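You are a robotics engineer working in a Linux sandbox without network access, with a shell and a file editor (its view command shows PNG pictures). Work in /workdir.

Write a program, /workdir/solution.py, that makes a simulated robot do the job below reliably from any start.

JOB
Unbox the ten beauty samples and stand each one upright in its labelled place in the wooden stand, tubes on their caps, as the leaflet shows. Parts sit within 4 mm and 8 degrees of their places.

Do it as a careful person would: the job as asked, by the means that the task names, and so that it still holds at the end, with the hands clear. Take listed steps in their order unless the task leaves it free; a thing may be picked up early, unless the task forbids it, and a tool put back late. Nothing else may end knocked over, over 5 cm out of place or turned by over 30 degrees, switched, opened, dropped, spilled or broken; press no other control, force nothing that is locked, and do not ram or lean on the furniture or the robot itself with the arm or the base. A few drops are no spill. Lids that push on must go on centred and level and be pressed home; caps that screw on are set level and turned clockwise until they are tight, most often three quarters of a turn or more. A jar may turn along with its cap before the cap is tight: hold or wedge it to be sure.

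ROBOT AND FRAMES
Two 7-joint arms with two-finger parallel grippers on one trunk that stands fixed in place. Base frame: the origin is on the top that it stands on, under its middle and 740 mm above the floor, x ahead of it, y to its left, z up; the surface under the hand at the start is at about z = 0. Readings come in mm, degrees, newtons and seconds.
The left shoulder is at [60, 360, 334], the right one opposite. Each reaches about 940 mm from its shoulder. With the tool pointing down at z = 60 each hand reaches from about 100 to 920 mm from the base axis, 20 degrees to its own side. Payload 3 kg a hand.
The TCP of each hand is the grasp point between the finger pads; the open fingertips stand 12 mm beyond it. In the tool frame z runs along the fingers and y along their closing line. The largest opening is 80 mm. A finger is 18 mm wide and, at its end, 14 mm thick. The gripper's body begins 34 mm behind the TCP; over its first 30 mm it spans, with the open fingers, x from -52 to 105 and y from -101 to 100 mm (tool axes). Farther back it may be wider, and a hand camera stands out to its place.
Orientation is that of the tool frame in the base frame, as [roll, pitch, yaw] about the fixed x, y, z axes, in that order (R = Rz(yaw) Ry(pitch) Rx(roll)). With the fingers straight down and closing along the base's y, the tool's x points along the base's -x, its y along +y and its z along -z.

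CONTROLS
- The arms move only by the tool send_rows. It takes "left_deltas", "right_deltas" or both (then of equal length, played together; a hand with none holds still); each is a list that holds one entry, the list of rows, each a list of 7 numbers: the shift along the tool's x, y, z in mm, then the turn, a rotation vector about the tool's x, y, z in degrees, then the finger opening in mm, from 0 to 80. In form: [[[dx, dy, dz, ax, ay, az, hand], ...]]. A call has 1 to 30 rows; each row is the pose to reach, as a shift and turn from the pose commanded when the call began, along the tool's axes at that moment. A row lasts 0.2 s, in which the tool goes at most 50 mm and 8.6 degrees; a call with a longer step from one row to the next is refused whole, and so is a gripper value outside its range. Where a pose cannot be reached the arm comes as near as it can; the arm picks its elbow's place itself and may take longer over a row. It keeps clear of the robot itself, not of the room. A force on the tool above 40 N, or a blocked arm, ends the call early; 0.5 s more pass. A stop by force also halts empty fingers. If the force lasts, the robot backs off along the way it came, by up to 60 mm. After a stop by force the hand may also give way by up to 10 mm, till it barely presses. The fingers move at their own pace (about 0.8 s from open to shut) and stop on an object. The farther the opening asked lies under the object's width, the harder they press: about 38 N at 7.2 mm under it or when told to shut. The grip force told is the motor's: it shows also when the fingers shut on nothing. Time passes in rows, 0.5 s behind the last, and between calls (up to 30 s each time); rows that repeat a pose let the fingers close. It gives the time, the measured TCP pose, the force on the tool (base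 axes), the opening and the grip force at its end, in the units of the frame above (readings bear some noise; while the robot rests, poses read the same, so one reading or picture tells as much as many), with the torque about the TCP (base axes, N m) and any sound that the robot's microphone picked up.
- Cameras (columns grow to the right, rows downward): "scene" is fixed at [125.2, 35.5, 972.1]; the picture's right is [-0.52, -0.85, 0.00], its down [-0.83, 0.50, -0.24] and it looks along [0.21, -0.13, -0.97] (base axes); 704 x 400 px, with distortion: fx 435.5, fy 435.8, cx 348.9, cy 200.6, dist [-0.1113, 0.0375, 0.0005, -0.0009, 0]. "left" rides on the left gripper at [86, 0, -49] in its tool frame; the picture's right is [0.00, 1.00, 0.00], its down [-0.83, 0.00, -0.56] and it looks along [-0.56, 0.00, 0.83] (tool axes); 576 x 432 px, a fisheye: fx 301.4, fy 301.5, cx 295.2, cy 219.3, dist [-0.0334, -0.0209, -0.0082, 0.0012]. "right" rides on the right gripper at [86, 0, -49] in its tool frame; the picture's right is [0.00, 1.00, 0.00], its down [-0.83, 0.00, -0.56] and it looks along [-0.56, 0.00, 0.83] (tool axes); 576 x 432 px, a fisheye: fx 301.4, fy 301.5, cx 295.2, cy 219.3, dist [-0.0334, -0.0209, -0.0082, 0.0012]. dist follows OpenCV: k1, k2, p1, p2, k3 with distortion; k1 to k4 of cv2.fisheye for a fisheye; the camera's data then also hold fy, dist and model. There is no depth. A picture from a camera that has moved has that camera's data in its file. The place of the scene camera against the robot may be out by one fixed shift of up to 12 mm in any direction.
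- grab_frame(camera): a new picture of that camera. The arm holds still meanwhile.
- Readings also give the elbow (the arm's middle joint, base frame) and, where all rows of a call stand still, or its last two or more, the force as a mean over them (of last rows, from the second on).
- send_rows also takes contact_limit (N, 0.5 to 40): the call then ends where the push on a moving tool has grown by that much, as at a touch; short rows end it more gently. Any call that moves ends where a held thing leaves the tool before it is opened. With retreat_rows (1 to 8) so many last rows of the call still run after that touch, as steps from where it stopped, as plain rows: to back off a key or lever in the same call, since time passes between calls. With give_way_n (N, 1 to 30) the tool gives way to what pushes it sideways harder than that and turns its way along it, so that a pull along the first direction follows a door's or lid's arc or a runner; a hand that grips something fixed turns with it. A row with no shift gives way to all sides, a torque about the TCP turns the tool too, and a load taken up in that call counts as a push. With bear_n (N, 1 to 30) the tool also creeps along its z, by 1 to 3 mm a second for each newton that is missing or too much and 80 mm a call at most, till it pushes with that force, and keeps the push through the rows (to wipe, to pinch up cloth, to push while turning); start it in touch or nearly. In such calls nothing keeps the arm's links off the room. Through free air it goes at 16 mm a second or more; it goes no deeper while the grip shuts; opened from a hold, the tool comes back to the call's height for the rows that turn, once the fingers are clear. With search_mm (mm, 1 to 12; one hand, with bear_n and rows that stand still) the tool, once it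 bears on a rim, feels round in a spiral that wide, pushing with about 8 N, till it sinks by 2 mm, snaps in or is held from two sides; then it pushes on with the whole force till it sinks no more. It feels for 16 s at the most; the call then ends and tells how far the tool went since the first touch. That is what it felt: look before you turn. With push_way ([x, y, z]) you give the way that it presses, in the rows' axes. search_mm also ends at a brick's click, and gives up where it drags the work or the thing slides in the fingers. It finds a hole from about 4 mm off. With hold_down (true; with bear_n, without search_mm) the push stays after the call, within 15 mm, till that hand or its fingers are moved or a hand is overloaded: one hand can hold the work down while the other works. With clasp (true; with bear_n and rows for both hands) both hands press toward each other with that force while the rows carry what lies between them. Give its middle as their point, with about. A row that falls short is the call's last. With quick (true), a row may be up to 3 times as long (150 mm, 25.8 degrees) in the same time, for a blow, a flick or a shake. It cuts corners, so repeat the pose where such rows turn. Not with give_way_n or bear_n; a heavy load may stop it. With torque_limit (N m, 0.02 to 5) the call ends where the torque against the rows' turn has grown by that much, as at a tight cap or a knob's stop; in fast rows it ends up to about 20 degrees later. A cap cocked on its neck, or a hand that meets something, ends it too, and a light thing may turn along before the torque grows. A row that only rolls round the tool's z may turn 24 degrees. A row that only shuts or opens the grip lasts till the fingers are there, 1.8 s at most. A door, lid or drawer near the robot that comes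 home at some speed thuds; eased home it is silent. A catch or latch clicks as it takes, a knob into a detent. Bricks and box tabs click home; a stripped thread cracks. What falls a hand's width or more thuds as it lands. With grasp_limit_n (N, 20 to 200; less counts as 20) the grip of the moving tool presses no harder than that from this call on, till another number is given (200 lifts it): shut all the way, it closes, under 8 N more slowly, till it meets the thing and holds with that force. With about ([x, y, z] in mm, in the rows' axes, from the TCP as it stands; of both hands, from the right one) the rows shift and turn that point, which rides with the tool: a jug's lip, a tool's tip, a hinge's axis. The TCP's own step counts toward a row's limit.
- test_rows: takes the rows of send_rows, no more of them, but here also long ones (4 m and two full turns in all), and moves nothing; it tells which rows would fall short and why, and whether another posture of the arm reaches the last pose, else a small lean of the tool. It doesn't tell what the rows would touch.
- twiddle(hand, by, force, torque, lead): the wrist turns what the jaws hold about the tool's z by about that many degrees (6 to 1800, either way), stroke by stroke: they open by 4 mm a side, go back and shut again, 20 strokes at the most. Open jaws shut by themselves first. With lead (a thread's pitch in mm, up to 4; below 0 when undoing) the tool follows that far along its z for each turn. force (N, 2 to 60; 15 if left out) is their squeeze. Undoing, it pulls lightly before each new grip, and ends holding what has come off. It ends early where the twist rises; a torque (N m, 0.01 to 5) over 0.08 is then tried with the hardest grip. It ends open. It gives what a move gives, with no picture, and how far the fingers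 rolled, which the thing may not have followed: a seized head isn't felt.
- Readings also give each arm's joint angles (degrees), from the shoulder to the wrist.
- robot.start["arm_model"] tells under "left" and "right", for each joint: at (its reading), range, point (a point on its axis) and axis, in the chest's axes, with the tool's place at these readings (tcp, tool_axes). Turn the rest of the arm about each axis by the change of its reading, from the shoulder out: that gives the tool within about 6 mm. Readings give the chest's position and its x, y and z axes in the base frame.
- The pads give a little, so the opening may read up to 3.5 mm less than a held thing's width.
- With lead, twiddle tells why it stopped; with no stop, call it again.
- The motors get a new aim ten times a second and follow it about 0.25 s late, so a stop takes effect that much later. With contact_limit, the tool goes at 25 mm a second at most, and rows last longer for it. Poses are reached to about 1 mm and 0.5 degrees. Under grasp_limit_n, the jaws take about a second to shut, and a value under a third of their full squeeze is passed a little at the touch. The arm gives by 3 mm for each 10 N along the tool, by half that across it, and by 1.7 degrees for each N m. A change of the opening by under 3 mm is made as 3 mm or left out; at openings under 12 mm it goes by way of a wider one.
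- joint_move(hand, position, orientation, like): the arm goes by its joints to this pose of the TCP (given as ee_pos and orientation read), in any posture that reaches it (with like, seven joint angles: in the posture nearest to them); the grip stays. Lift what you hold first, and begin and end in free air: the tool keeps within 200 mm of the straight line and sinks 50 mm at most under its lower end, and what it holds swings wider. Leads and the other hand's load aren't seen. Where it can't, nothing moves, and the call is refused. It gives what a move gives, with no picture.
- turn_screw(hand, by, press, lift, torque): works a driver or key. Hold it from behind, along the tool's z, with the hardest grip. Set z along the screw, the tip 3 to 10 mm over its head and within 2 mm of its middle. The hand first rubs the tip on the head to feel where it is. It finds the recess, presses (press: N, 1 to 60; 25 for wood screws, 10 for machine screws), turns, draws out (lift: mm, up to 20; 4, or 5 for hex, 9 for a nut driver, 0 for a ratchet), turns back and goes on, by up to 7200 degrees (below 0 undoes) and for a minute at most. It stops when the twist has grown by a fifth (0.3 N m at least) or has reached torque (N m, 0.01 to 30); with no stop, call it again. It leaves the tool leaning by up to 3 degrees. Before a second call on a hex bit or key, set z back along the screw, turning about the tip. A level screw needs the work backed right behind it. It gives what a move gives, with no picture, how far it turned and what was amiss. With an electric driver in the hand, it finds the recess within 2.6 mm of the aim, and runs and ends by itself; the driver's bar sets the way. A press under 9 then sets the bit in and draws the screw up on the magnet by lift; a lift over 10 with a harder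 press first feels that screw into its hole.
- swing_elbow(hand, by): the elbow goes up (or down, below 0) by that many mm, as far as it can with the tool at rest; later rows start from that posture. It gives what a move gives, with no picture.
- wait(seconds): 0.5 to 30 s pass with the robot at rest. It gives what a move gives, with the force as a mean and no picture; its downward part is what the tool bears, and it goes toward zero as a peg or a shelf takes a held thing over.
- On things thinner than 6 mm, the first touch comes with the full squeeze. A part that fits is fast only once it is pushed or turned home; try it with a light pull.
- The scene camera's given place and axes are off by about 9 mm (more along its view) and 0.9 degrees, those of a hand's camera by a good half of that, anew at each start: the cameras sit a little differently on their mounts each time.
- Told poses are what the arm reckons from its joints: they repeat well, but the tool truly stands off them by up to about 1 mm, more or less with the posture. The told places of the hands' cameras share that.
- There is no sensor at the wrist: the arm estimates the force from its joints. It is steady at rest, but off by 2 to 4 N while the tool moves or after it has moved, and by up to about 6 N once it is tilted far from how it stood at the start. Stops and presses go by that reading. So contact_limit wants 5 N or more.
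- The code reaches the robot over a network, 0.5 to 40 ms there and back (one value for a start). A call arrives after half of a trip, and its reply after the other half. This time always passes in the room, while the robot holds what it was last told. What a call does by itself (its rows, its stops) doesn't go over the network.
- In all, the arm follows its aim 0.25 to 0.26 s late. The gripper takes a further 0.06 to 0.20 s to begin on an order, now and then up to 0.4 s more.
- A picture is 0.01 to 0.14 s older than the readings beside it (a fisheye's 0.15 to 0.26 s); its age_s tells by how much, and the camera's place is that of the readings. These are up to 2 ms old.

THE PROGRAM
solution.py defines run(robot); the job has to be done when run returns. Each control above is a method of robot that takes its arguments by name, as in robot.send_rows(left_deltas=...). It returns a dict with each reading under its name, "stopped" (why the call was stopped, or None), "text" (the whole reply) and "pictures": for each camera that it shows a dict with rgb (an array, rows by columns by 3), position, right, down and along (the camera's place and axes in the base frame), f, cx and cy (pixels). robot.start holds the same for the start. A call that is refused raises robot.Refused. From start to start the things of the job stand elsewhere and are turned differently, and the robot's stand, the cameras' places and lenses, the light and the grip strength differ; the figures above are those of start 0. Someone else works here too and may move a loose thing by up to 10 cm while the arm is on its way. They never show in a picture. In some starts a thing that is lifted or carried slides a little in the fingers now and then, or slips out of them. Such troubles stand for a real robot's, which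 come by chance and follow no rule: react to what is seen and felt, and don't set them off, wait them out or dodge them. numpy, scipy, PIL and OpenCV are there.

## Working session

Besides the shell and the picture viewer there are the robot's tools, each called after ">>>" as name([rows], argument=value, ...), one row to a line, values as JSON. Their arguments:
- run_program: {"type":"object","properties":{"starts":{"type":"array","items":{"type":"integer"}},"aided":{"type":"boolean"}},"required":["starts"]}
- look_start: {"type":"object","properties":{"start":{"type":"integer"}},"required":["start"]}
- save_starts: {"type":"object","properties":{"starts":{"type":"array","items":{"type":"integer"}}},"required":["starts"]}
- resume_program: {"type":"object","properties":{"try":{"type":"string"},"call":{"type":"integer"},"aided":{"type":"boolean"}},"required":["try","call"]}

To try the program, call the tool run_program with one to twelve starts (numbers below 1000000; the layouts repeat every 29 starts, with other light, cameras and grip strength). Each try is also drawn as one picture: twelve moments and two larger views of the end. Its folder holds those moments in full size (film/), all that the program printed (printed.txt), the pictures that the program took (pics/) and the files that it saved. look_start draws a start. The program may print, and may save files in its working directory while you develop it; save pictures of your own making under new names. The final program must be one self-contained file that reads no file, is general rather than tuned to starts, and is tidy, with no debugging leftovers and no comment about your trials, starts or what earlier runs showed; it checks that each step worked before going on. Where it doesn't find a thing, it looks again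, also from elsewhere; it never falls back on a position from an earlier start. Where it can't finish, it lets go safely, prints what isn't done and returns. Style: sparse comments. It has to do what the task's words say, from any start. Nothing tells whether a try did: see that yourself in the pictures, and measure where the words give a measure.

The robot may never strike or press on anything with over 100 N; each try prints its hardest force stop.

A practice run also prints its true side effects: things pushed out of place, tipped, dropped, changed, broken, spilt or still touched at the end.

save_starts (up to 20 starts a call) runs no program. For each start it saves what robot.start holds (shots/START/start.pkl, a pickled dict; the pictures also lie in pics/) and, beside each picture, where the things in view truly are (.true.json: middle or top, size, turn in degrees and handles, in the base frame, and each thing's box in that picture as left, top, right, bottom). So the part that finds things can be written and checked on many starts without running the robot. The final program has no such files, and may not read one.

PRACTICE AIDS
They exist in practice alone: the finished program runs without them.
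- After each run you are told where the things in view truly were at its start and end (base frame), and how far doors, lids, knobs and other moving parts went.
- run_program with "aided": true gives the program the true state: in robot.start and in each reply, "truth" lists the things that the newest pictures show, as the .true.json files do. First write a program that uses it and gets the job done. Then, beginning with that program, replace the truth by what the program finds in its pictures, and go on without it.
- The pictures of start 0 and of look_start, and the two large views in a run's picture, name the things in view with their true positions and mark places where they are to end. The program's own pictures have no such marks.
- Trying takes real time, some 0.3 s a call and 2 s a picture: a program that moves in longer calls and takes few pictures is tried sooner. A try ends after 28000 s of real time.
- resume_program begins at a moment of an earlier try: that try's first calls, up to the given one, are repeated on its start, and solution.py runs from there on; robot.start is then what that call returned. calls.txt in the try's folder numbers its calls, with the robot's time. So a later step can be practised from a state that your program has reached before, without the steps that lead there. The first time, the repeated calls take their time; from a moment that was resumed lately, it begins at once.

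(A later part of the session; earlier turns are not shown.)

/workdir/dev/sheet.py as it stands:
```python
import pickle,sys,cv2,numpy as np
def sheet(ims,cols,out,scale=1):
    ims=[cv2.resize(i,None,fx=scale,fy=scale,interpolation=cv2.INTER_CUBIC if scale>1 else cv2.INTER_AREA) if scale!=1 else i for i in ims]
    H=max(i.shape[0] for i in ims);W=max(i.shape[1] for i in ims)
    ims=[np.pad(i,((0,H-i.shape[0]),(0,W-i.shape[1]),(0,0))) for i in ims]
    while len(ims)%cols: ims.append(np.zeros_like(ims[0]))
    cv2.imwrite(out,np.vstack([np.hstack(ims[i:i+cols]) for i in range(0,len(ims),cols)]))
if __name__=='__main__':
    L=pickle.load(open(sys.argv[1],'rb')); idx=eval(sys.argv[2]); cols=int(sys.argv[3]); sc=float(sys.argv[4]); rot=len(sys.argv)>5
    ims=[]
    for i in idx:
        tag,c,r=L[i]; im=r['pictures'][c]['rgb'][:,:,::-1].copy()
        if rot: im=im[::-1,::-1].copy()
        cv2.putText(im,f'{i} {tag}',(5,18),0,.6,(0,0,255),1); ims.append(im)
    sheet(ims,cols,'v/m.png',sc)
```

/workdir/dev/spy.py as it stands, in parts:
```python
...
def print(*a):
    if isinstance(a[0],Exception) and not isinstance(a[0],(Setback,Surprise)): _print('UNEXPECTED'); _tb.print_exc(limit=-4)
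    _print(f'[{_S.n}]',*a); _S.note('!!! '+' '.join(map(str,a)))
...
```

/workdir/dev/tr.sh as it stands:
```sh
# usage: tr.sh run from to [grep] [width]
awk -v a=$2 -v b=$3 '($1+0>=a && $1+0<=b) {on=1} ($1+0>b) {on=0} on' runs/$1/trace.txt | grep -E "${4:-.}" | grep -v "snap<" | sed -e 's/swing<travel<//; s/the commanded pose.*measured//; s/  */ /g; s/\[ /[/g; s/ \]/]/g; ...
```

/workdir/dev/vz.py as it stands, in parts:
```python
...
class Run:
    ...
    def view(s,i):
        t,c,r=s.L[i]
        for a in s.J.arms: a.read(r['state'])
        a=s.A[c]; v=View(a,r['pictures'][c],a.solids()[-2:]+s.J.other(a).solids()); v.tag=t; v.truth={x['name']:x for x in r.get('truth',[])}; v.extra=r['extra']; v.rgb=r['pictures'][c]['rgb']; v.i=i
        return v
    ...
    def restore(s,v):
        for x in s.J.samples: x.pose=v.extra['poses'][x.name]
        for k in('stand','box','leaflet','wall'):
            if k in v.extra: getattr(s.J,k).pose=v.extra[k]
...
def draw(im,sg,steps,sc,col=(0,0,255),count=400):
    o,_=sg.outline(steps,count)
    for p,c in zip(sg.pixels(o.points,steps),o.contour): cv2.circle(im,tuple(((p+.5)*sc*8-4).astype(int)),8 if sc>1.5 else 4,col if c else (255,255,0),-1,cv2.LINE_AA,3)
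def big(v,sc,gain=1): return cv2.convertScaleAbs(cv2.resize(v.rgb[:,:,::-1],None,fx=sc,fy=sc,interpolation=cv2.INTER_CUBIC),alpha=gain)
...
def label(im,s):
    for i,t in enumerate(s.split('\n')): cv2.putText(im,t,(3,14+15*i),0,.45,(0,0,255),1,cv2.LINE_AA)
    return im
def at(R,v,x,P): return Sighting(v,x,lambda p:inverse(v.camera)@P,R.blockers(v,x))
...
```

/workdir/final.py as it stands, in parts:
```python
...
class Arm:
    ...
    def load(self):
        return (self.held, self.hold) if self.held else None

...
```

>>> run_program(starts=[266,268,269,270,271,272,273,274,275], aided=true)

```text
start 266: the program ran to its end; ended at 1460 s after 808 calls; force stops 0; side effects: none; picture: runs/026_start266/film.png
truly, at the start (base frame, mm): large taming cream sachet middle [396.0, 210.0, 54.0], turned -90.0 degrees; small taming cream sachet middle [396.0, 30.0, 44.0], turned -90.0 degrees; dry shampoo can middle [394.0, 117.0, 57.0], turned -90.0 degrees; mint mask tube middle [245.0, 215.0, 33.0], turned -90.0 degrees; mini hand cream tube middle [244.0, 37.0, 32.0], turned -90.0 degrees; square polish bottle middle [334.0, 25.0, 38.0], turned -90.0 degrees; scent vial middle [336.0, 225.0, 36.0], turned -90.0 degrees; square lipstick middle [279.0, -40.0, 35.0], turned 73.0 degrees; lip balm pot middle [334.0, 160.0, 23.0], turned -90.0 degrees; serum carton middle [243.0, 125.0, 34.0], turned -90.0 degrees; sample stand leaflet middle [562.0, -83.0, 133.0], turned -92.0 degrees; sample stand middle [306.0, -220.0, 23.0], turned -90.0 degrees; open july box middle [306.0, 125.0, 17.0], turned -90.0 degrees
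truly, at the end (base frame, mm): large taming cream sachet middle [350.0, -122.0, 76.0], turned -90.0 degrees; small taming cream sachet middle [351.0, -208.0, 66.0], turned -90.0 degrees; dry shampoo can middle [351.0, -278.0, 79.0], turned -89.0 degrees; mint mask tube middle [352.0, -338.0, 74.0], turned -90.0 degrees; mini hand cream tube middle [275.0, -97.0, 51.0], turned -88.0 degrees; square polish bottle middle [276.0, -149.0, 42.0], turned -91.0 degrees; scent vial middle [276.0, -196.0, 40.0], turned -100.0 degrees; square lipstick middle [276.0, -238.0, 43.0], turned -90.0 degrees; lip balm pot middle [276.0, -287.0, 27.0], turned -90.0 degrees; serum carton middle [276.0, -342.0, 46.0], turned -90.0 degrees
[141] INJ drop at lift shampoo can 103
[144] the shampoo can left the fingers
[300] INJ drop at lift scent vial 88
[303] the scent vial left the fingers
[349] INJ drop at lift lipstick 128
[350] 350 _rise2<take<_bring2  {'heard': 'thud'}
[352] the lipstick left the fingers
[381] 381 drag<_bring2 row 9 (left hand): CONTACT; the commanded pose now lies on  
[400] 400 drag<_bring2 row 8 (left hand): CONTACT; the commanded pose now lies on  
[401] 401 drag<_bring2 row 3 (left hand): CONTACT; the commanded pose now lies on  
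[419] 419 drag<_bring2 row 7 (left hand): CONTACT; the commanded pose now lies on  
[438] 438 drag<_bring2 row 7 (left hand): CONTACT; the commanded pose now lies on  
[490] INJ drop at lift serum carton 128
[491] 491 _rise2<take<_bring2  {'heard': 'thud'}
[493] the serum carton left the fingers
[553] 553 drag<_bring2 row 7 (left hand): CONTACT; the commanded pose now lies on  
[572] 572 drag<_bring2 row 8 (left hand): CONTACT; the commanded pose now lies on  
[591] 591 drag<_bring2 row 8 (left hand): CONTACT; the commanded pose now lies on  
[610] 610 drag<_bring2 row 8 (left hand): CONTACT; the commanded pose now lies on  
[646] 646 drag<_bring2 row 8 (left hand): CONTACT; the commanded pose now lies on  
[665] 665 drag<_bring2 row 8 (left hand): CONTACT; the commanded pose now lies on  
[684] 684 drag<_bring2 row 6 (left hand): CONTACT; the commanded pose now lies on  
[711] 711 go<take<_bring2 row 1 (right hand): the arm was blocked (arm near the robot 
[711] the right hand stopped short
[737] 737 go<take<_bring2 row 2 (right hand): the arm was blocked (arm near the robot 
[737] the right hand stopped short
[803] All ten samples stand in their places.
[803] real 976 cpu 206 pics 154 t 1460.1 refused 5 MB 430

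start 268: the program ran to its end; ended at 819 s after 521 calls; force stops 0; side effects: none; picture: runs/026_start268/film.png
truly, at the start (base frame, mm): large taming cream sachet middle [446.0, 210.0, 54.0], turned -90.0 degrees; small taming cream sachet middle [446.0, 30.0, 44.0], turned -90.0 degrees; dry shampoo can middle [444.0, 117.0, 57.0], turned -90.0 degrees; mint mask tube middle [295.0, 215.0, 33.0], turned -90.0 degrees; mini hand cream tube middle [294.0, 37.0, 32.0], turned -90.0 degrees; square polish bottle middle [384.0, 25.0, 38.0], turned -90.0 degrees; scent vial middle [386.0, 225.0, 36.0], turned -90.0 degrees; square lipstick middle [384.0, 90.0, 39.0], turned -90.0 degrees; lip balm pot middle [384.0, 160.0, 23.0], turned -90.0 degrees; serum carton middle [293.0, 125.0, 34.0], turned -90.0 degrees; sample stand leaflet middle [612.0, -29.0, 133.0], turned -91.0 degrees; sample stand middle [356.0, -220.0, 23.0], turned -90.0 degrees; open july box middle [356.0, 125.0, 17.0], turned -90.0 degrees
truly, at the end (base frame, mm): large taming cream sachet middle [400.0, -121.0, 76.0], turned -90.0 degrees; small taming cream sachet middle [400.0, -209.0, 66.0], turned -90.0 degrees; dry shampoo can middle [402.0, -279.0, 79.0], turned -84.0 degrees; mint mask tube middle [402.0, -338.0, 74.0], turned -90.0 degrees; mini hand cream tube middle [326.0, -97.0, 51.0], turned -90.0 degrees; square polish bottle middle [325.0, -150.0, 42.0], turned -90.0 degrees; scent vial middle [326.0, -197.0, 40.0], turned -90.0 degrees; square lipstick middle [326.0, -239.0, 43.0], turned -90.0 degrees; lip balm pot middle [326.0, -287.0, 27.0], turned -90.0 degrees; serum carton middle [326.0, -342.0, 46.0], turned -90.0 degrees
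[133] INJ drop at lift shampoo can 118
[134] 134 _rise2<take<_bring2  {'heard': 'thud'}
[136] the shampoo can left the fingers
[248] INJ drop at lift hand cream 140
[249] 249 _rise2<take<_bring2  {'heard': 'thud'}
[251] the hand cream left the fingers
[309] INJ drop at lift nail polish 108
[312] the nail polish left the fingers
[393] INJ drop at lift lipstick 116
[394] 394 _rise2<take<_bring2  {'heard': 'thud'}
[396] the lipstick left the fingers
[461] the serum carton has been moved
[521] All ten samples stand in their places.
[521] real 711 cpu 141 pics 112 t 819.2 refused 0 MB 510

start 269: the program ran to its end; ended at 961 s after 575 calls; force stops 0; side effects: none; picture: runs/026_start269/film.png
truly, at the start (base frame, mm): large taming cream sachet middle [446.0, 210.0, 54.0], turned -90.0 degrees; small taming cream sachet middle [446.0, 30.0, 44.0], turned -90.0 degrees; dry shampoo can middle [444.0, 117.0, 57.0], turned -90.0 degrees; mint mask tube middle [295.0, 215.0, 33.0], turned -90.0 degrees; mini hand cream tube middle [294.0, 37.0, 32.0], turned -90.0 degrees; square polish bottle middle [384.0, 25.0, 38.0], turned -90.0 degrees; scent vial middle [386.0, 225.0, 36.0], turned -90.0 degrees; square lipstick middle [384.0, 90.0, 39.0], turned -90.0 degrees; lip balm pot middle [384.0, 160.0, 23.0], turned -90.0 degrees; serum carton middle [293.0, 125.0, 34.0], turned -90.0 degrees; sample stand leaflet middle [609.0, -84.0, 133.0], turned -89.0 degrees; sample stand middle [356.0, -220.0, 23.0], turned -90.0 degrees; open july box middle [356.0, 125.0, 17.0], turned -90.0 degrees
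truly, at the end (base frame, mm): large taming cream sachet middle [400.0, -121.0, 76.0], turned -90.0 degrees; small taming cream sachet middle [400.0, -207.0, 66.0], turned -90.0 degrees; dry shampoo can middle [402.0, -279.0, 79.0], turned -91.0 degrees; mint mask tube middle [402.0, -338.0, 74.0], turned -90.0 degrees; mini hand cream tube middle [325.0, -97.0, 51.0], turned -90.0 degrees; square polish bottle middle [326.0, -150.0, 42.0], turned 90.0 degrees; scent vial middle [325.0, -196.0, 40.0], turned -80.0 degrees; square lipstick middle [326.0, -238.0, 43.0], turned -91.0 degrees; lip balm pot middle [326.0, -288.0, 27.0], turned -100.0 degrees; serum carton middle [325.0, -342.0, 46.0], turned -90.0 degrees
[161] INJ drop at lift mask tube 84
[164] the mask tube left the fingers
[264] INJ drop at lift nail polish 84
[267] the nail polish left the fingers
[300] the fingers missed the nail polish
[311] the fingers missed the nail polish
[321] the fingers missed the nail polish
[356] 356 drag<_bring2 row 9 (left hand): CONTACT; the commanded pose now lies on  
[422] INJ drop at lift scent vial 117
[425] the scent vial left the fingers
[489] INJ drop at lift lip balm 85
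[492] the lip balm left the fingers
[574] All ten samples stand in their places.
[574] real 852 cpu 198 pics 119 t 961.4 refused 1 MB 493

start 270: the program ran to its end; ended at 1263 s after 745 calls; force stops 0; side effects: none; picture: runs/026_start270/film.png
truly, at the start (base frame, mm): large taming cream sachet middle [446.0, 210.0, 54.0], turned -90.0 degrees; small taming cream sachet middle [446.0, 30.0, 44.0], turned -90.0 degrees; dry shampoo can middle [444.0, 117.0, 57.0], turned -90.0 degrees; mint mask tube middle [295.0, 215.0, 33.0], turned -90.0 degrees; mini hand cream tube middle [294.0, 37.0, 32.0], turned -90.0 degrees; square polish bottle middle [384.0, 25.0, 38.0], turned -90.0 degrees; scent vial middle [386.0, 225.0, 36.0], turned -90.0 degrees; square lipstick middle [384.0, 90.0, 39.0], turned -90.0 degrees; lip balm pot middle [384.0, 160.0, 23.0], turned -90.0 degrees; serum carton middle [293.0, 125.0, 34.0], turned -90.0 degrees; sample stand leaflet middle [619.0, -29.0, 133.0], turned -87.0 degrees; sample stand middle [356.0, -220.0, 23.0], turned -90.0 degrees; open july box middle [356.0, 125.0, 17.0], turned -90.0 degrees
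truly, at the end (base frame, mm): large taming cream sachet middle [401.0, -121.0, 76.0], turned -90.0 degrees; small taming cream sachet middle [401.0, -208.0, 66.0], turned -90.0 degrees; dry shampoo can middle [403.0, -278.0, 79.0], turned -89.0 degrees; mint mask tube middle [402.0, -338.0, 74.0], turned -90.0 degrees; mini hand cream tube middle [326.0, -97.0, 51.0], turned -89.0 degrees; square polish bottle middle [326.0, -149.0, 42.0], turned -91.0 degrees; scent vial middle [326.0, -197.0, 40.0], turned 161.0 degrees; square lipstick middle [326.0, -238.0, 43.0], turned -91.0 degrees; lip balm pot middle [326.0, -288.0, 27.0], turned -88.0 degrees; serum carton middle [326.0, -343.0, 46.0], turned -90.0 degrees
[161] INJ drop at lift mask tube 109
[162] 162 _rise2<take<_bring2  {'heard': 'thud'}
[164] the mask tube left the fingers
[208] the nail polish has been moved
[229] the nail polish has been moved
[251] the nail polish has been moved
[309] the nail polish has been moved
[329] the nail polish has been moved
[380] INJ drop at lift hand cream 99
[381] 381 _rise2<take<_bring2  {'heard': 'thud'}
[383] the hand cream left the fingers
[468] INJ drop at lift scent vial 106
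[469] 469 _rise2<take<_bring2  {'heard': 'thud'}
[471] the scent vial left the fingers
[489] the stand seems to have been moved
[616] the box seems to have been moved
[687] INJ drop at lift serum carton 82
[688] 688 _rise2<take<_bring2  {'heard': 'thud'}
[690] the serum carton left the fingers
[744] All ten samples stand in their places.
[744] real 1014 cpu 259 pics 165 t 1263.1 refused 1 MB 437

start 271: the program ran to its end; ended at 717 s after 466 calls; force stops 0; side effects: none; picture: runs/026_start271/film.png
truly, at the start (base frame, mm): large taming cream sachet middle [446.0, 210.0, 54.0], turned -90.0 degrees; small taming cream sachet middle [446.0, 30.0, 44.0], turned -90.0 degrees; dry shampoo can middle [444.0, 117.0, 57.0], turned -90.0 degrees; mint mask tube middle [295.0, 215.0, 33.0], turned -90.0 degrees; mini hand cream tube middle [294.0, 37.0, 32.0], turned -90.0 degrees; square polish bottle middle [384.0, 25.0, 38.0], turned -90.0 degrees; scent vial middle [386.0, 225.0, 36.0], turned -90.0 degrees; square lipstick middle [384.0, 90.0, 39.0], turned -90.0 degrees; lip balm pot middle [384.0, 160.0, 23.0], turned -90.0 degrees; serum carton middle [293.0, 125.0, 34.0], turned -90.0 degrees; sample stand leaflet middle [621.0, -71.0, 133.0], turned -90.0 degrees; open july box middle [356.0, 125.0, 17.0], turned -90.0 degrees; sample stand middle [356.0, -220.0, 23.0], turned -90.0 degrees
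truly, at the end (base frame, mm): large taming cream sachet middle [401.0, -122.0, 76.0], turned -90.0 degrees; small taming cream sachet middle [401.0, -207.0, 66.0], turned -90.0 degrees; dry shampoo can middle [402.0, -278.0, 79.0], turned -91.0 degrees; mint mask tube middle [402.0, -338.0, 74.0], turned -90.0 degrees; mini hand cream tube middle [326.0, -97.0, 51.0], turned -89.0 degrees; square polish bottle middle [326.0, -149.0, 42.0], turned -91.0 degrees; scent vial middle [326.0, -196.0, 40.0], turned -83.0 degrees; square lipstick middle [326.0, -238.0, 43.0], turned -90.0 degrees; lip balm pot middle [326.0, -287.0, 27.0], turned -164.0 degrees; serum carton middle [326.0, -342.0, 46.0], turned -90.0 degrees
[162] INJ drop at lift mask tube 89
[163] 163 _rise2<take<_bring2  {'heard': 'thud'}
[165] the mask tube left the fingers
[283] INJ drop at lift scent vial 130
[286] the scent vial left the fingers
[350] INJ drop at lift lip balm 107
[351] 351 _rise2<take<_bring2  {'heard': 'thud'}
[353] the lip balm left the fingers
[410] INJ drop at lift serum carton 124
[411] 411 _rise2<take<_bring2  {'heard': 'thud'}
[413] the serum carton left the fingers
[466] All ten samples stand in their places.
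[466] real 650 cpu 125 pics 101 t 716.8 refused 0 MB 471

start 272: the program ran to its end; ended at 800 s after 513 calls; force stops 0; side effects: none; picture: runs/026_start272/film.png
truly, at the start (base frame, mm): large taming cream sachet middle [446.0, 210.0, 54.0], turned -90.0 degrees; small taming cream sachet middle [446.0, 30.0, 44.0], turned -90.0 degrees; dry shampoo can middle [444.0, 117.0, 57.0], turned -90.0 degrees; mint mask tube middle [295.0, 215.0, 33.0], turned -90.0 degrees; mini hand cream tube middle [294.0, 37.0, 32.0], turned -90.0 degrees; square polish bottle middle [378.0, -38.0, 34.0], turned -112.0 degrees; scent vial middle [386.0, 225.0, 36.0], turned -90.0 degrees; square lipstick middle [384.0, 90.0, 39.0], turned -90.0 degrees; lip balm pot middle [384.0, 160.0, 23.0], turned -90.0 degrees; serum carton middle [293.0, 125.0, 34.0], turned -90.0 degrees; sample stand leaflet middle [627.0, -14.0, 133.0], turned -88.0 degrees; sample stand middle [356.0, -220.0, 23.0], turned -90.0 degrees; open july box middle [356.0, 125.0, 17.0], turned -90.0 degrees
truly, at the end (base frame, mm): large taming cream sachet middle [400.0, -122.0, 76.0], turned -90.0 degrees; small taming cream sachet middle [402.0, -209.0, 66.0], turned -89.0 degrees; dry shampoo can middle [402.0, -278.0, 79.0], turned -92.0 degrees; mint mask tube middle [402.0, -338.0, 74.0], turned -90.0 degrees; mini hand cream tube middle [326.0, -97.0, 51.0], turned -89.0 degrees; square polish bottle middle [326.0, -150.0, 42.0], turned 0.0 degrees; scent vial middle [326.0, -196.0, 40.0], turned -91.0 degrees; square lipstick middle [326.0, -238.0, 43.0], turned -91.0 degrees; lip balm pot middle [326.0, -287.0, 27.0], turned -88.0 degrees; serum carton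 middle [325.0, -342.0, 46.0], turned -90.0 degrees
[84] the large sachet has slid in the fingers
[158] INJ drop at lift shampoo can 123
[159] 159 _rise2<take<_bring2  {'heard': 'thud'}
[161] the shampoo can left the fingers
[282] INJ drop at lift nail polish 94
[285] the nail polish left the fingers
[357] INJ drop at lift lipstick 130
[358] 358 _rise2<take<_bring2  {'heard': 'thud'}
[360] the lipstick left the fingers
[456] INJ drop at lift serum carton 123
[457] 457 _rise2<take<_bring2  {'heard': 'thud'}
[459] the serum carton left the fingers
[512] All ten samples stand in their places.
[512] real 670 cpu 120 pics 108 t 800.0 refused 1 MB 371

start 273: the program ran to its end; ended at 704 s after 466 calls; force stops 0; side effects: none; picture: runs/026_start273/film.png
truly, at the start (base frame, mm): large taming cream sachet middle [446.0, 210.0, 54.0], turned -90.0 degrees; small taming cream sachet middle [446.0, 30.0, 44.0], turned -90.0 degrees; dry shampoo can middle [444.0, 117.0, 57.0], turned -90.0 degrees; mint mask tube middle [295.0, 215.0, 33.0], turned -90.0 degrees; mini hand cream tube middle [294.0, 37.0, 32.0], turned -90.0 degrees; square polish bottle middle [384.0, 25.0, 38.0], turned -90.0 degrees; scent vial middle [386.0, 225.0, 36.0], turned -90.0 degrees; square lipstick middle [384.0, 90.0, 39.0], turned -90.0 degrees; lip balm pot middle [384.0, 160.0, 23.0], turned -90.0 degrees; serum carton middle [293.0, 125.0, 34.0], turned -90.0 degrees; sample stand leaflet middle [619.0, -36.0, 133.0], turned -93.0 degrees; open july box middle [356.0, 125.0, 17.0], turned -90.0 degrees; sample stand middle [356.0, -220.0, 23.0], turned -90.0 degrees
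truly, at the end (base frame, mm): large taming cream sachet middle [400.0, -122.0, 76.0], turned -90.0 degrees; small taming cream sachet middle [401.0, -207.0, 66.0], turned -90.0 degrees; dry shampoo can middle [401.0, -278.0, 79.0], turned -86.0 degrees; mint mask tube middle [402.0, -339.0, 74.0], turned -90.0 degrees; mini hand cream tube middle [326.0, -98.0, 51.0], turned -91.0 degrees; square polish bottle middle [326.0, -149.0, 42.0], turned -91.0 degrees; scent vial middle [325.0, -196.0, 40.0], turned -91.0 degrees; square lipstick middle [326.0, -238.0, 43.0], turned -90.0 degrees; lip balm pot middle [326.0, -288.0, 27.0], turned -99.0 degrees; serum carton middle [325.0, -342.0, 46.0], turned -90.0 degrees
[160] INJ drop at lift mask tube 128
[161] 161 _rise2<take<_bring2  {'heard': 'thud'}
[163] the mask tube left the fingers
[223] INJ drop at lift hand cream 131
[224] 224 _rise2<take<_bring2  {'heard': 'thud'}
[226] the hand cream left the fingers
[289] INJ drop at lift nail polish 104
[292] the nail polish left the fingers
[380] INJ drop at lift lip balm 106
[383] the lip balm left the fingers
[465] All ten samples stand in their places.
[465] real 586 cpu 103 pics 100 t 704.4 refused 1 MB 467

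start 274: the program ran to its end; ended at 849 s after 506 calls; force stops 0; side effects: none; picture: runs/026_start274/film.png
truly, at the start (base frame, mm): large taming cream sachet middle [396.0, 210.0, 54.0], turned -90.0 degrees; small taming cream sachet middle [396.0, 30.0, 44.0], turned -90.0 degrees; dry shampoo can middle [394.0, 117.0, 57.0], turned -90.0 degrees; mint mask tube middle [245.0, 215.0, 33.0], turned -90.0 degrees; mini hand cream tube middle [244.0, 37.0, 32.0], turned -90.0 degrees; square polish bottle middle [334.0, 25.0, 38.0], turned -90.0 degrees; scent vial middle [336.0, 225.0, 36.0], turned -90.0 degrees; square lipstick middle [259.0, -34.0, 35.0], turned -154.0 degrees; lip balm pot middle [334.0, 160.0, 23.0], turned -90.0 degrees; serum carton middle [243.0, 125.0, 34.0], turned -90.0 degrees; sample stand leaflet middle [564.0, -77.0, 133.0], turned -88.0 degrees; sample stand middle [306.0, -220.0, 23.0], turned -90.0 degrees; open july box middle [306.0, 125.0, 17.0], turned -90.0 degrees
truly, at the end (base frame, mm): large taming cream sachet middle [350.0, -122.0, 76.0], turned -90.0 degrees; small taming cream sachet middle [350.0, -208.0, 66.0], turned -90.0 degrees; dry shampoo can middle [353.0, -278.0, 79.0], turned -91.0 degrees; mint mask tube middle [352.0, -338.0, 74.0], turned -90.0 degrees; mini hand cream tube middle [275.0, -97.0, 51.0], turned -89.0 degrees; square polish bottle middle [276.0, -149.0, 42.0], turned 0.0 degrees; scent vial middle [276.0, -196.0, 40.0], turned -90.0 degrees; square lipstick middle [276.0, -238.0, 43.0], turned 179.0 degrees; lip balm pot middle [276.0, -287.0, 27.0], turned -22.0 degrees; serum carton middle [276.0, -342.0, 46.0], turned -90.0 degrees
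[142] INJ drop at lift shampoo can 85
[145] the shampoo can left the fingers
[189] INJ drop at lift mask tube 91
[190] 190 _rise2<take<_bring2  {'heard': 'thud'}
[192] the mask tube left the fingers
[296] INJ drop at lift nail polish 83
[299] the nail polish left the fingers
[411] INJ drop at lift lip balm 138
[412] 412 _rise2<take<_bring2  {'heard': 'thud'}
[414] the lip balm left the fingers
[506] All ten samples stand in their places.
[506] real 723 cpu 148 pics 104 t 849.2 refused 0 MB 468

start 275: the program ran to its end; ended at 818 s after 528 calls; force stops 0; side effects: none; picture: runs/026_start275/film.png
truly, at the start (base frame, mm): large taming cream sachet middle [396.0, 260.0, 54.0], turned -90.0 degrees; small taming cream sachet middle [396.0, 80.0, 44.0], turned -90.0 degrees; dry shampoo can middle [394.0, 167.0, 57.0], turned -90.0 degrees; mint mask tube middle [245.0, 265.0, 33.0], turned -90.0 degrees; mini hand cream tube middle [244.0, 87.0, 32.0], turned -90.0 degrees; square polish bottle middle [283.0, 8.0, 34.0], turned 122.0 degrees; scent vial middle [336.0, 275.0, 36.0], turned -90.0 degrees; square lipstick middle [334.0, 140.0, 39.0], turned -90.0 degrees; lip balm pot middle [334.0, 210.0, 23.0], turned -90.0 degrees; serum carton middle [243.0, 175.0, 34.0], turned -90.0 degrees; sample stand leaflet middle [568.0, -67.0, 133.0], turned -91.0 degrees; open july box middle [306.0, 175.0, 17.0], turned -90.0 degrees; sample stand middle [306.0, -170.0, 23.0], turned -90.0 degrees
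truly, at the end (base frame, mm): large taming cream sachet middle [350.0, -72.0, 76.0], turned -90.0 degrees; small taming cream sachet middle [351.0, -158.0, 66.0], turned -90.0 degrees; dry shampoo can middle [353.0, -228.0, 79.0], turned -91.0 degrees; mint mask tube middle [353.0, -288.0, 74.0], turned -90.0 degrees; mini hand cream tube middle [276.0, -47.0, 51.0], turned -90.0 degrees; square polish bottle middle [277.0, -99.0, 42.0], turned -180.0 degrees; scent vial middle [275.0, -146.0, 40.0], turned -89.0 degrees; square lipstick middle [276.0, -188.0, 43.0], turned -90.0 degrees; lip balm pot middle [275.0, -237.0, 27.0], turned -87.0 degrees; serum carton middle [276.0, -292.0, 46.0], turned -90.0 degrees
[118] the small sachet has slid in the fingers
[231] INJ drop at lift hand cream 103
[232] 232 _rise2<take<_bring2  {'heard': 'thud'}
[234] the hand cream left the fingers
[315] INJ drop at lift scent vial 129
[316] 316 _rise2<take<_bring2  {'heard': 'thud'}
[318] the scent vial left the fingers
[369] INJ drop at lift lipstick 92
[372] the lipstick left the fingers
[420] INJ drop at lift lip balm 84
[423] the lip balm left the fingers
[457] 457 go<put<_bring2  {'right hand out of reach, approached as far as the arm can': 'row 2 (
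[457] the right hand stopped short
[502] 502 go<put<_bring2 row 4 (left hand): the held thing left the tool; the comman 
[502] the left hand stopped short
[521] All ten samples stand in their places.
[521] real 702 cpu 135 pics 107 t 817.9 refused 7 MB 491
```

```bash
cd /workdir; ls shots | head -3; f=$(ls shots/*/pics/*scene*.true.json | head -1); python3 -c "
import json,sys
d=json.load(open('$f'))
print(type(d), d.keys() if isinstance(d,dict) else '')
L=d if isinstance(d,list) else d.get('things',d)
for t in L[:14]: print(t)
" | cut -c1-420; sh dev/tr.sh 026_start275 452 460 "" 260 | grep -v "fit search";  sh dev/tr.sh 026_start275 498 512 "" 200 | grep -v "fit search"; grep "^457" runs/026_start275/trace.txt
```

```text
0
1
10
<class 'dict'> dict_keys(['time_s', 'things'])
{'name': 'large taming cream sachet', 'centre': [446.0, 160.0, 54.0], 'size': [75.0, 8.0, 100.0], 'yaw': -90.0, 'tilt': 0, 'foot_top_z': [4.0, 104.0], 'box': [196, 201, 239, 228]}
{'name': 'small taming cream sachet', 'centre': [446.0, -20.0, 44.0], 'size': [60.0, 6.0, 80.0], 'yaw': -90.0, 'tilt': 0, 'foot_top_z': [4.0, 84.0], 'box': [277, 162, 303, 186]}
{'name': 'dry shampoo can', 'centre': [444.0, 67.0, 57.0], 'size': [35.0, 35.0, 106.0], 'yaw': -90.0, 'tilt': 0, 'foot_top_z': [4.0, 110.0], 'box': [243, 179, 267, 205]}
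{'name': 'mint mask tube', 'centre': [295.0, 165.0, 33.0], 'size': [39.0, 27.0, 95.0], 'yaw': -90.0, 'tilt': 99, 'foot_top_z': [12.0, 54.0], 'box': [235, 253, 267, 298]}
{'name': 'mini hand cream tube', 'centre': [294.0, -13.0, 32.0], 'size': [32.0, 22.0, 85.0], 'yaw': -90.0, 'tilt': 99, 'foot_top_z': [14.0, 49.0], 'box': [307, 216, 337, 253]}
{'name': 'square polish bottle', 'centre': [384.0, -25.0, 38.0], 'size': [28.0, 28.0, 68.0], 'yaw': -90.0, 'tilt': 0, 'foot_top_z': [4.0, 72.0], 'box': [299, 189, 315, 208]}
{'name': 'scent vial', 'centre': [386.0, 175.0, 36.0], 'size': [17.0, 17.0, 64.0], 'yaw': -90.0, 'tilt': 0, 'foot_top_z': [4.0, 68.0], 'box': [220, 237, 234, 248]}
{'name': 'square lipstick', 'centre': [335.0, -90.0, 35.0], 'size': [20.0, 20.0, 70.0], 'yaw': -166.0, 'tilt': 0, 'foot_top_z': [0.0, 70.0], 'box': [337, 190, 349, 209]}
{'name': 'lip balm pot', 'centre': [384.0, 110.0, 23.0], 'size': [34.0, 34.0, 38.0], 'yaw': -90.0, 'tilt': 0, 'foot_top_z': [4.0, 42.0], 'box': [246, 220, 263, 238]}
{'name': 'serum carton', 'centre': [293.0, 75.0, 34.0], 'size': [32.0, 20.0, 75.0], 'yaw': -90.0, 'tilt': 90, 'foot_top_z': [24.0, 44.0], 'box': [273, 236, 304, 274]}
{'name': 'sample stand leaflet', 'centre': [610.0, -89.0, 133.0], 'size': [420.0, 193.0, 265.0], 'yaw': -89.0, 'tilt': 0, 'foot_top_z': [0.0, 265.0], 'box': [152, 9, 377, 188]}
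{'name': 'sample stand', 'centre': [356.0, -270.0, 23.0], 'size': [300.0, 150.0, 46.0], 'yaw': -90.0, 'tilt': 0, 'foot_top_z': [0.0, 46.0], 'box': [332, 96, 474, 217]}
{'name': 'open july box', 'centre': [356.0, 75.0, 17.0], 'size': [290.0, 256.0, 34.0], 'yaw': -90.0, 'tilt': 0, 'foot_top_z': [0.0, 34.0], 'box': [191, 152, 360, 317]}
 fit m_stand<align<put stand v1 e0.90 c0.79 s0.01 n506 at[305.4 -169.3 22.7] err[-0.6 0.7 -0.3] tilt0/0
 fit m_hold<align<put lip balm v1 e0.88 c0.55 s0.00 n164 at[275.9 -237.2 122.8] err[-0.1 -0.2 -0.2] tilt0/0
454 t707.0 send r go<put<_bring2 p[276.1 -236.7 94.8]  op32.4 
 fit m_stand<align<put stand v1 e0.87 c0.68 s0.05 n402 at[305.2 -169.5 23.1] err[-0.8 0.5 0.1] tilt0/0
 fit m_hold<align<put lip balm v1 e0.91 c0.51 s0.00 n165 at[274.9 -237.1 72.9] err[-1.1 -0.1 0.9] tilt1/0
457 t709.2 send r go<put<_bring2 p[275.7 -236.1 91.8]  op32.4 {'right hand out of reach, approached as far as the arm can': 'row 2 (row 2: joint 7 at its end (1 is at the shoulder); short by 5.0 mm and 0.0 degrees)'}
!!! 457 go<put<_bring2 {'right hand out of reach, approached as far as the arm can': 'row 2 (
!!! the right hand stopped short
458 t710.7 send r rise<_rise2<_bring2 p[275.4 -236.3 147.]  op32.4 
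 == plan_put lip balm -> r[35.5 -12.7 41.2 -0.2 -0.7] drop 11 0.1s
459 t715.6 join r _travel<arrange<put<_bring2 p[256. 64.7 201.3]  op32.4 
460 t721.1 join r _travel<arrange<put<_bring2 p[427.7 -9.5 393.1]  op32.4 
498 t784.9 join r _travel<arrange<put<_bring2 p[433.7 -359. 688.5]  op41.0 
499 t787.8 join l _travel<arrange<put<_bring2 p[274.9 -292. 226.6]  op31.2 
 fit m_stand<align<put stand v1 e0.97 c0.80 s0.03 n538 at[305.4 -169.5 23.6] err[-0.6 0.5 0.6] tilt0/0
 fit m_hold<align<put serum carton v1 e0.95 c0.85 s0.36 n233 at[275.7 -291.8 203.4] err[0.7 0.2 1.4] tilt0/0
502 t790.4 send l go<put<_bring2 p[275.1 -291.5 132.5]  op11.3  4 (left hand): the held thing left the tool; one 
!!! 502 go<put<_bring2 row 4 (left hand): the held thing left the tool; the comman 
!!! the left hand stopped short
503 t792.5 send l rise<_rise2<_bring2 p[274.9 -291.4 226.1]  op0.0 
504 t793.8 join l _travel<arrange<look<around<examine<find<_bring2 p[287.8 -282.1 236.8]  op0.0 
507 t797.4 join l _travel<arrange<look<around<examine<find<_bring2 p[252.3 -274.4 234.6]  op80.0 
 fit id<examine<find serum carton v2 e0.30 c0.24 s0.25 n74 at[239.7 175.7 34.7] err[-36.3 467.7 -11.3] tilt90/0
 fit id<examine<find serum carton v2 e0.95 c0.64 s0.11 n212 at[275.7 -291.9 46.8] err[-0.3 0.1 0.8] tilt0/0
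 fit id<examine<find serum carton v2 e0.95 c0.65 s0.11 n212 at[275.7 -291.9 46.8] err[-0.3 0.1 0.8] tilt0/0
 fit id<examine<find serum carton v2 e0.62 c0.57 s0.24 n229 at[276.8 -291.4 46.1] err[0.8 0.6 0.1] tilt1/0
 fit id<examine<find serum carton v2 e0.54 c0.59 s0.21 n232 at[277. -292.5 46.5] err[1. -0.5 0.5] tilt2/0
 fit id<examine<find serum carton v2 e0.68 c0.66 s0.14 n276 at[275.6 -292.1 65.] err[-0.4 -0.1 19.] tilt1/0
510 t801.7 join l _travel<arrange<look<check_all p[286.7 -153.8 218.3]  op80.0 
457 t709.2 send r go<put<_bring2 p[ 275.7 -236.1   91.8] q[  -7    0   19  165 -136   -6  113] F[-1.2, 0.0, -0.6] op32.4  {'right hand out of reach, approached as far as the arm can': 'row 2 (row 2: joint 7 at its end (1 is at the shoulder); short by 5.0 mm and 0.0 degrees)'}
```

```bash
cd /workdir; sh dev/tr.sh 026_start270 200 232 "fit (id|rev|sight)|!!!|==" 170;  sh dev/tr.sh 026_start270 485 490 "fit (rev|sight)|!!!|==" 170; sh dev/tr.sh 026_start270 612 617 "fit (rev|sight)|!!!|==" 170; echo; sh dev/tr.sh 026_start269 267 360 "fit (id|rev|sight|meas)|!!!|==|close_on" 170 | head -50
```

```text
 == plan_put mask tube -> l[90. 0. 76. -0. 0.] drop 4 0.0s
 fit review<align<put box v1 e0.37 c0.12 s0.01 n131 at[355.3 124.9 18.]
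 fit review<align<put nail polish v1 e0.36 c0.14 s0.01 n63 at[383.8 25.7 39.5] err[-0.2 0.7 1.5] tilt1/0
!!! the nail polish has been moved
 fit id<examine<find nail polish v2 e0.88 c0.53 s0.25 n245 at[383.2 25. 39.7] err[-0.8 0. 1.7] tilt1/0
 fit id<examine<find nail polish v2 e0.44 c0.06 s0.02 n251 at[323.9 -145. 40.3] err[-60.1 -170. 2.3] tilt3/0
 fit id<examine<find nail polish v2 e0.43 c0.06 s0.02 n251 at[323.9 -144.9 40.3] err[-60.1 -169.9 2.3] tilt3/0
 fit id<examine<find nail polish v2 e0.45 c0.59 s0.23 n311 at[383.1 24.5 57.8] err[-0.9 -0.5 19.8] tilt1/0
 == plan_put mask tube -> l[88.8 0.5 73.3 0. -1.4] drop 8 0.0s
 fit review<align<put box v1 e0.38 c0.16 s0.01 n120 at[354.6 125.3 18.3]
 fit review<align<put nail polish v1 e0.36 c0.10 s0.01 n63 at[382.4 24.7 39.6] err[-1.6 -0.3 1.6] tilt1/0
!!! the nail polish has been moved
 fit review<sight<take stand v1 e0.19 c0.17 s0.00 n382 at[356.4 -220.6 23.1]
 fit review<sight<take stand v1 e0.19 c0.17 s0.00 n382 at[356.4 -220.5 23.1]
!!! the stand seems to have been moved
 fit review<align<put box v1 e0.43 c0.51 s0.02 n207 at[354.5 125.7 18.6] err[-1.5 0.7 1.6] tilt0/0
!!! the box seems to have been moved

!!! the nail polish left the fingers
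 fit id<examine<find nail polish v2 e0.49 c0.40 s0.31 n214 at[385.1 26.1 38.5] err[-11.9 -6.9 -12.5] tilt0/30
 fit id<examine<find nail polish v2 e0.42 c0.06 s0.03 n225 at[324. -146.6 42.3] err[-73. -179.6 -8.7] tilt5/30
 fit id<examine<find nail polish v2 e0.38 c0.07 s0.03 n212 at[324.2 -148.4 41.8] err[-72.8 -181.4 -9.2] tilt5/30
 fit id<examine<find nail polish v2 e0.47 c0.67 s0.35 n355 at[374.8 23.5 37.8] err[-22.2 -9.5 -13.2] tilt90/30
 == plan_take nail polish -> l[180 -170 11 9 0] 21.5s
 fit sight<take<_bring2 nail polish v1 e0.89 c0.34 s0.01 n137 at[383.7 24.7 24.4] err[-13.3 -8.3 -26.6] tilt150/30
282 t442.8 send l close_on<take<_bring2 p[396.8 31.6 52.5]  op37.4 
283 t443.7 send l grip<close_on<take<_bring2 p[396.8 31.6 52.5]  op27.4 
 fit m_hold<take<_bring2 nail polish v1 e0.77 c0.56 s0.01 n182 at[383.5 24.1 197.1] err[-12.5 -7.9 -27.9] tilt151/28
 == plan_put nail polish -> None 0.0s
 == plan_meeting left -> [340 12 62 0 0] 6.8s
 fit m_hold<hand_over<_bring2 nail polish v1 e0.60 c0.60 s0.05 n233 at[408.1 -26.4 323.5] err[-10.9 -25.4 21.5] tilt51/130
 fit m_hold<hand_over<_bring2 nail polish v1 e0.59 c0.60 s0.05 n233 at[408.2 -26.5 323.5] err[-10.8 -25.5 21.5] tilt51/130
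297 t469.6 send r close_on<hand_over<_bring2 p[399.2 -46.3 341.5]  op23.7 
298 t470.6 send r grip<close_on<hand_over<_bring2 p[399.2 -46.4 341.4]  op0.0 
299 t471.7 send r sf<close_on<hand_over<_bring2 p[399.2 -46.4 341.4]  op24.1 
!!! the fingers missed the nail polish
 == plan_put nail polish -> None 0.0s
 == plan_meeting left -> [335 0 62 0 0] 19.1s
 fit m_hold<hand_over<_bring2 nail polish v1 e0.65 c0.63 s0.13 n232 at[419.6 41.5 321.8] err[-0.4 -29.5 22.8] tilt50/131
 fit m_hold<hand_over<_bring2 nail polish v2 e0.64 c0.62 s0.10 n410 at[421. 47.3 320.4] err[1. -23.7 21.4] tilt49/131
 fit m_hold<hand_over<_bring2 nail polish v1 e0.65 c0.64 s0.14 n232 at[419.9 42.6 321.6] err[-0.1 -28.4 22.6] tilt50/131
308 t492.2 send r close_on<hand_over<_bring2 p[420.9 21.3 339.8]  op24.1 
309 t493.4 send r grip<close_on<hand_over<_bring2 p[420.9 21.2 339.8]  op0.0 
310 t494.5 send r sf<close_on<hand_over<_bring2 p[420.9 21.3 339.7]  op24.1 
!!! the fingers missed the nail polish
 == plan_put nail polish -> None 0.0s
 == plan_meeting left -> [25 0 62 0 0] 32.3s
 fit m_hold<hand_over<_bring2 nail polish v1 e0.57 c0.52 s0.00 n232 at[421.1 42.5 321.7] err[1.1 -28.5 22.7] tilt50/131
 fit m_hold<hand_over<_bring2 nail polish v2 e0.57 c0.58 s0.04 n415 at[420.3 46.8 322.6] err[0.3 -24.2 23.6] tilt45/131
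 fit m_hold<hand_over<_bring2 nail polish v1 e0.58 c0.52 s0.00 n232 at[420.7 43.6 321.7] err[0.7 -27.4 22.7] tilt50/131
318 t516.5 send r close_on<hand_over<_bring2 p[421.2 22. 339.6]  op24.1 
319 t517.6 send r grip<close_on<hand_over<_bring2 p[421.2 22. 339.6]  op0.0 
320 t518.8 send r sf<close_on<hand_over<_bring2 p[421.2 22. 339.5]  op24.1 
!!! the fingers missed the nail polish
 == plan_rest left -> l[179.9 -170.7 -2.8 0.3 -2.] drop 0 27.2s
 fit m_hold<set_down<_bring2 nail polish v1 e0.70 c0.67 s0.08 n179 at[601.1 250.6 203.3] err[4.1 4.6 -31.7] tilt170/10
 fit m_hold<set_down<_bring2 nail polish v2 e0.68 c0.59 s0.05 n309 at[601.1 250.8 203.1] err[4.1 4.8 -32.9] tilt170/10
 fit id<examine<find nail polish v2 e0.38 c0.15 s0.11 n83 at[384.7 23.7 39.2] err[-254.3 -284.3 25.2] tilt0/90
 fit id<examine<find nail polish v2 e0.00 c0.00 s0.00 n0 at[325.9 -149.1 42.1] err[-313.1 -457.1 28.1] tilt0/90
 fit id<examine<find nail polish v2 e0.98 c0.83 s0.20 n349 at[639.4 307.8 13.9] err[0.4 -0.2 -0.1] tilt89/90
 fit id<examine<examine nail polish v2 e0.00 c0.00 s0.00 n0 at[383.2 25.3 39.1] err[-255.8 -282.7 25.1] tilt0/90
 fit id<examine<examine nail polish v2 e0.00 c0.00 s0.00 n0 at[325.9 -149.1 42.1] err[-313.1 -457.1 28.1] tilt0/90
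 fit id<examine<examine nail polish v2 e0.98 c0.87 s0.19 n408 at[638.8 307.6 14.4] err[-0.2 -0.4 0.4] tilt90/90
 == plan_take nail polish -> None 2.0s
 == plan_drag nail polish -> left [637.1 308.1 40.4] [-42.3 -42.5 0.] 5.7s
!!! 356 drag<_bring2 row 9 (left hand): CONTACT; the commanded pose now lies on 
```

```bash
cd /workdir; cat dev/fp.py; dev/py dev/fp.py 026_start270:5:208 026_start270:6:489 026_start270:6:616 025_start267:8:422
```

```text
# fp.py run:k:call ...  -> crops of first two close views after call
from vz import *
ims=[]
for a in sys.argv[1:]:
    name,k,call=a.split(':'); R=Run(name); x=R.J.samples[int(k)]
    ks=[i for i,(t,c,r) in enumerate(R.L) if r['call']<=int(call) and 'around' in t][-2:]
    nxt=R.L[min(ks[-1]+1,len(R.L)-1)][2]['extra']; P=nxt['poses'][x.name]; P=nxt['last'][x.name] if P is None else P
    for i in ks:
        v=R.view(i); R.restore(v); im=big(v,1,1.15)
        draw(im,at(R,v,x,P),np.zeros(6),1,(0,255,0),150); ims.append(label(im[::-1,::-1][60:432,40:536].copy(),f'{name} {i}'))
    print(a,R.true([v],x),x.middle(P),tilt_of(P))
while len(ims)%4 and len(ims)>2: ims.append(ims[0]*0)
n=4 if len(ims)>2 else 2
cv2.imwrite('v/a.png',cv2.resize(np.vstack([np.hstack(ims[i:i+n]) for i in range(0,len(ims),n)]),None,fx=.8,fy=.8,interpolation=cv2.INTER_AREA))
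026_start270:5:208 {'name': 'square polish bottle', 'centre': [384.0, 25.0, 38.0], 'size': [28.0, 28.0, 68.0], 'yaw': -90.0, 'tilt': 0, 'foot_top_z': [4.0, 72.0]} [383.34  25.47  39.45] 0.7129651726748892
026_start270:6:489 {'name': 'scent vial', 'centre': [410.0, 210.0, 33.0], 'size': [17.0, 17.0, 64.0], 'yaw': -157.0, 'tilt': 90, 'foot_top_z': [21.0, 45.0]} [409.77 210.18  32.54] 89.80524821229345
026_start270:6:616 {'name': 'scent vial', 'centre': [410.0, 210.0, 33.0], 'size': [17.0, 17.0, 64.0], 'yaw': -157.0, 'tilt': 90, 'foot_top_z': [21.0, 45.0]} [409.47 210.33  32.98] 89.32107952260914
025_start267:8:422 {'name': 'lip balm pot', 'centre': [334.0, 161.0, 23.0], 'size': [34.0, 34.0, 38.0], 'yaw': -89.0, 'tilt': 0, 'foot_top_z': [4.0, 42.0]} [334.62 160.06  22.66] 0.32958856403143133
```

View /workdir/v/a.png

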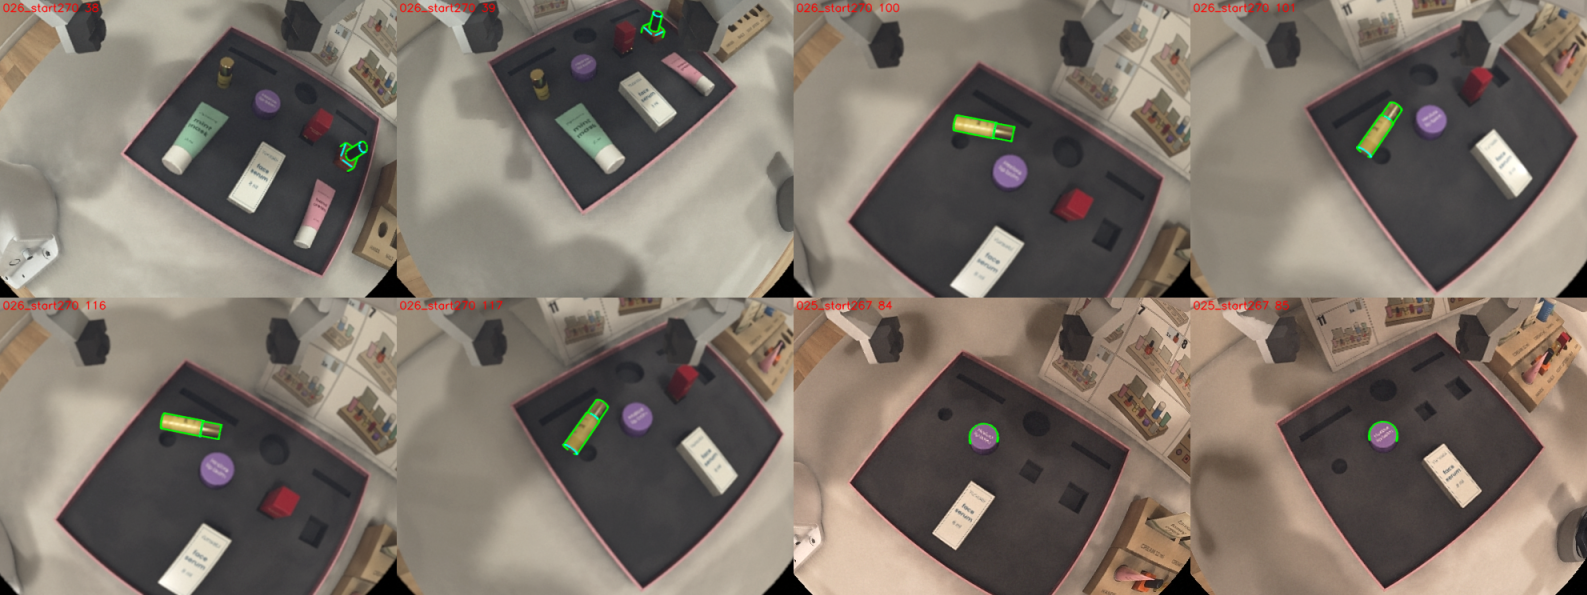

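```bash
cd /workdir; cat > dev/al.py <<'E'
# al.py run:call ... -> last picture at/before call with believed scene
from vz import *
ims=[]
for a in sys.argv[1:]:
    name,call=a.split(':'); R=Run(name); J=R.J
    i=[i for i,(t,c,r) in enumerate(R.L) if r['call']<=int(call)][-1]
    v=R.view(i); R.restore(v); im=big(v,1,1.15)
    for x in [J.stand,J.box]+J.samples:
        if x.pose is not None: draw(im,at(R,v,x,x.pose),np.zeros(6),1,(0,255,0),120)
    ims.append(label(im[::-1,::-1].copy(),f'{name} {i} {v.tag}'))
while len(ims)%3 and len(ims)>3: ims.append(ims[0]*0)
cv2.imwrite('v/a.png',np.vstack([np.hstack(ims[i:i+3]) for i in range(0,len(ims),3)]))
E
dev/py dev/al.py 026_start270:208 026_start270:489 026_start270:616 025_start267:422 026_start268:461 024_start252:483
```

```text
(no output)
```

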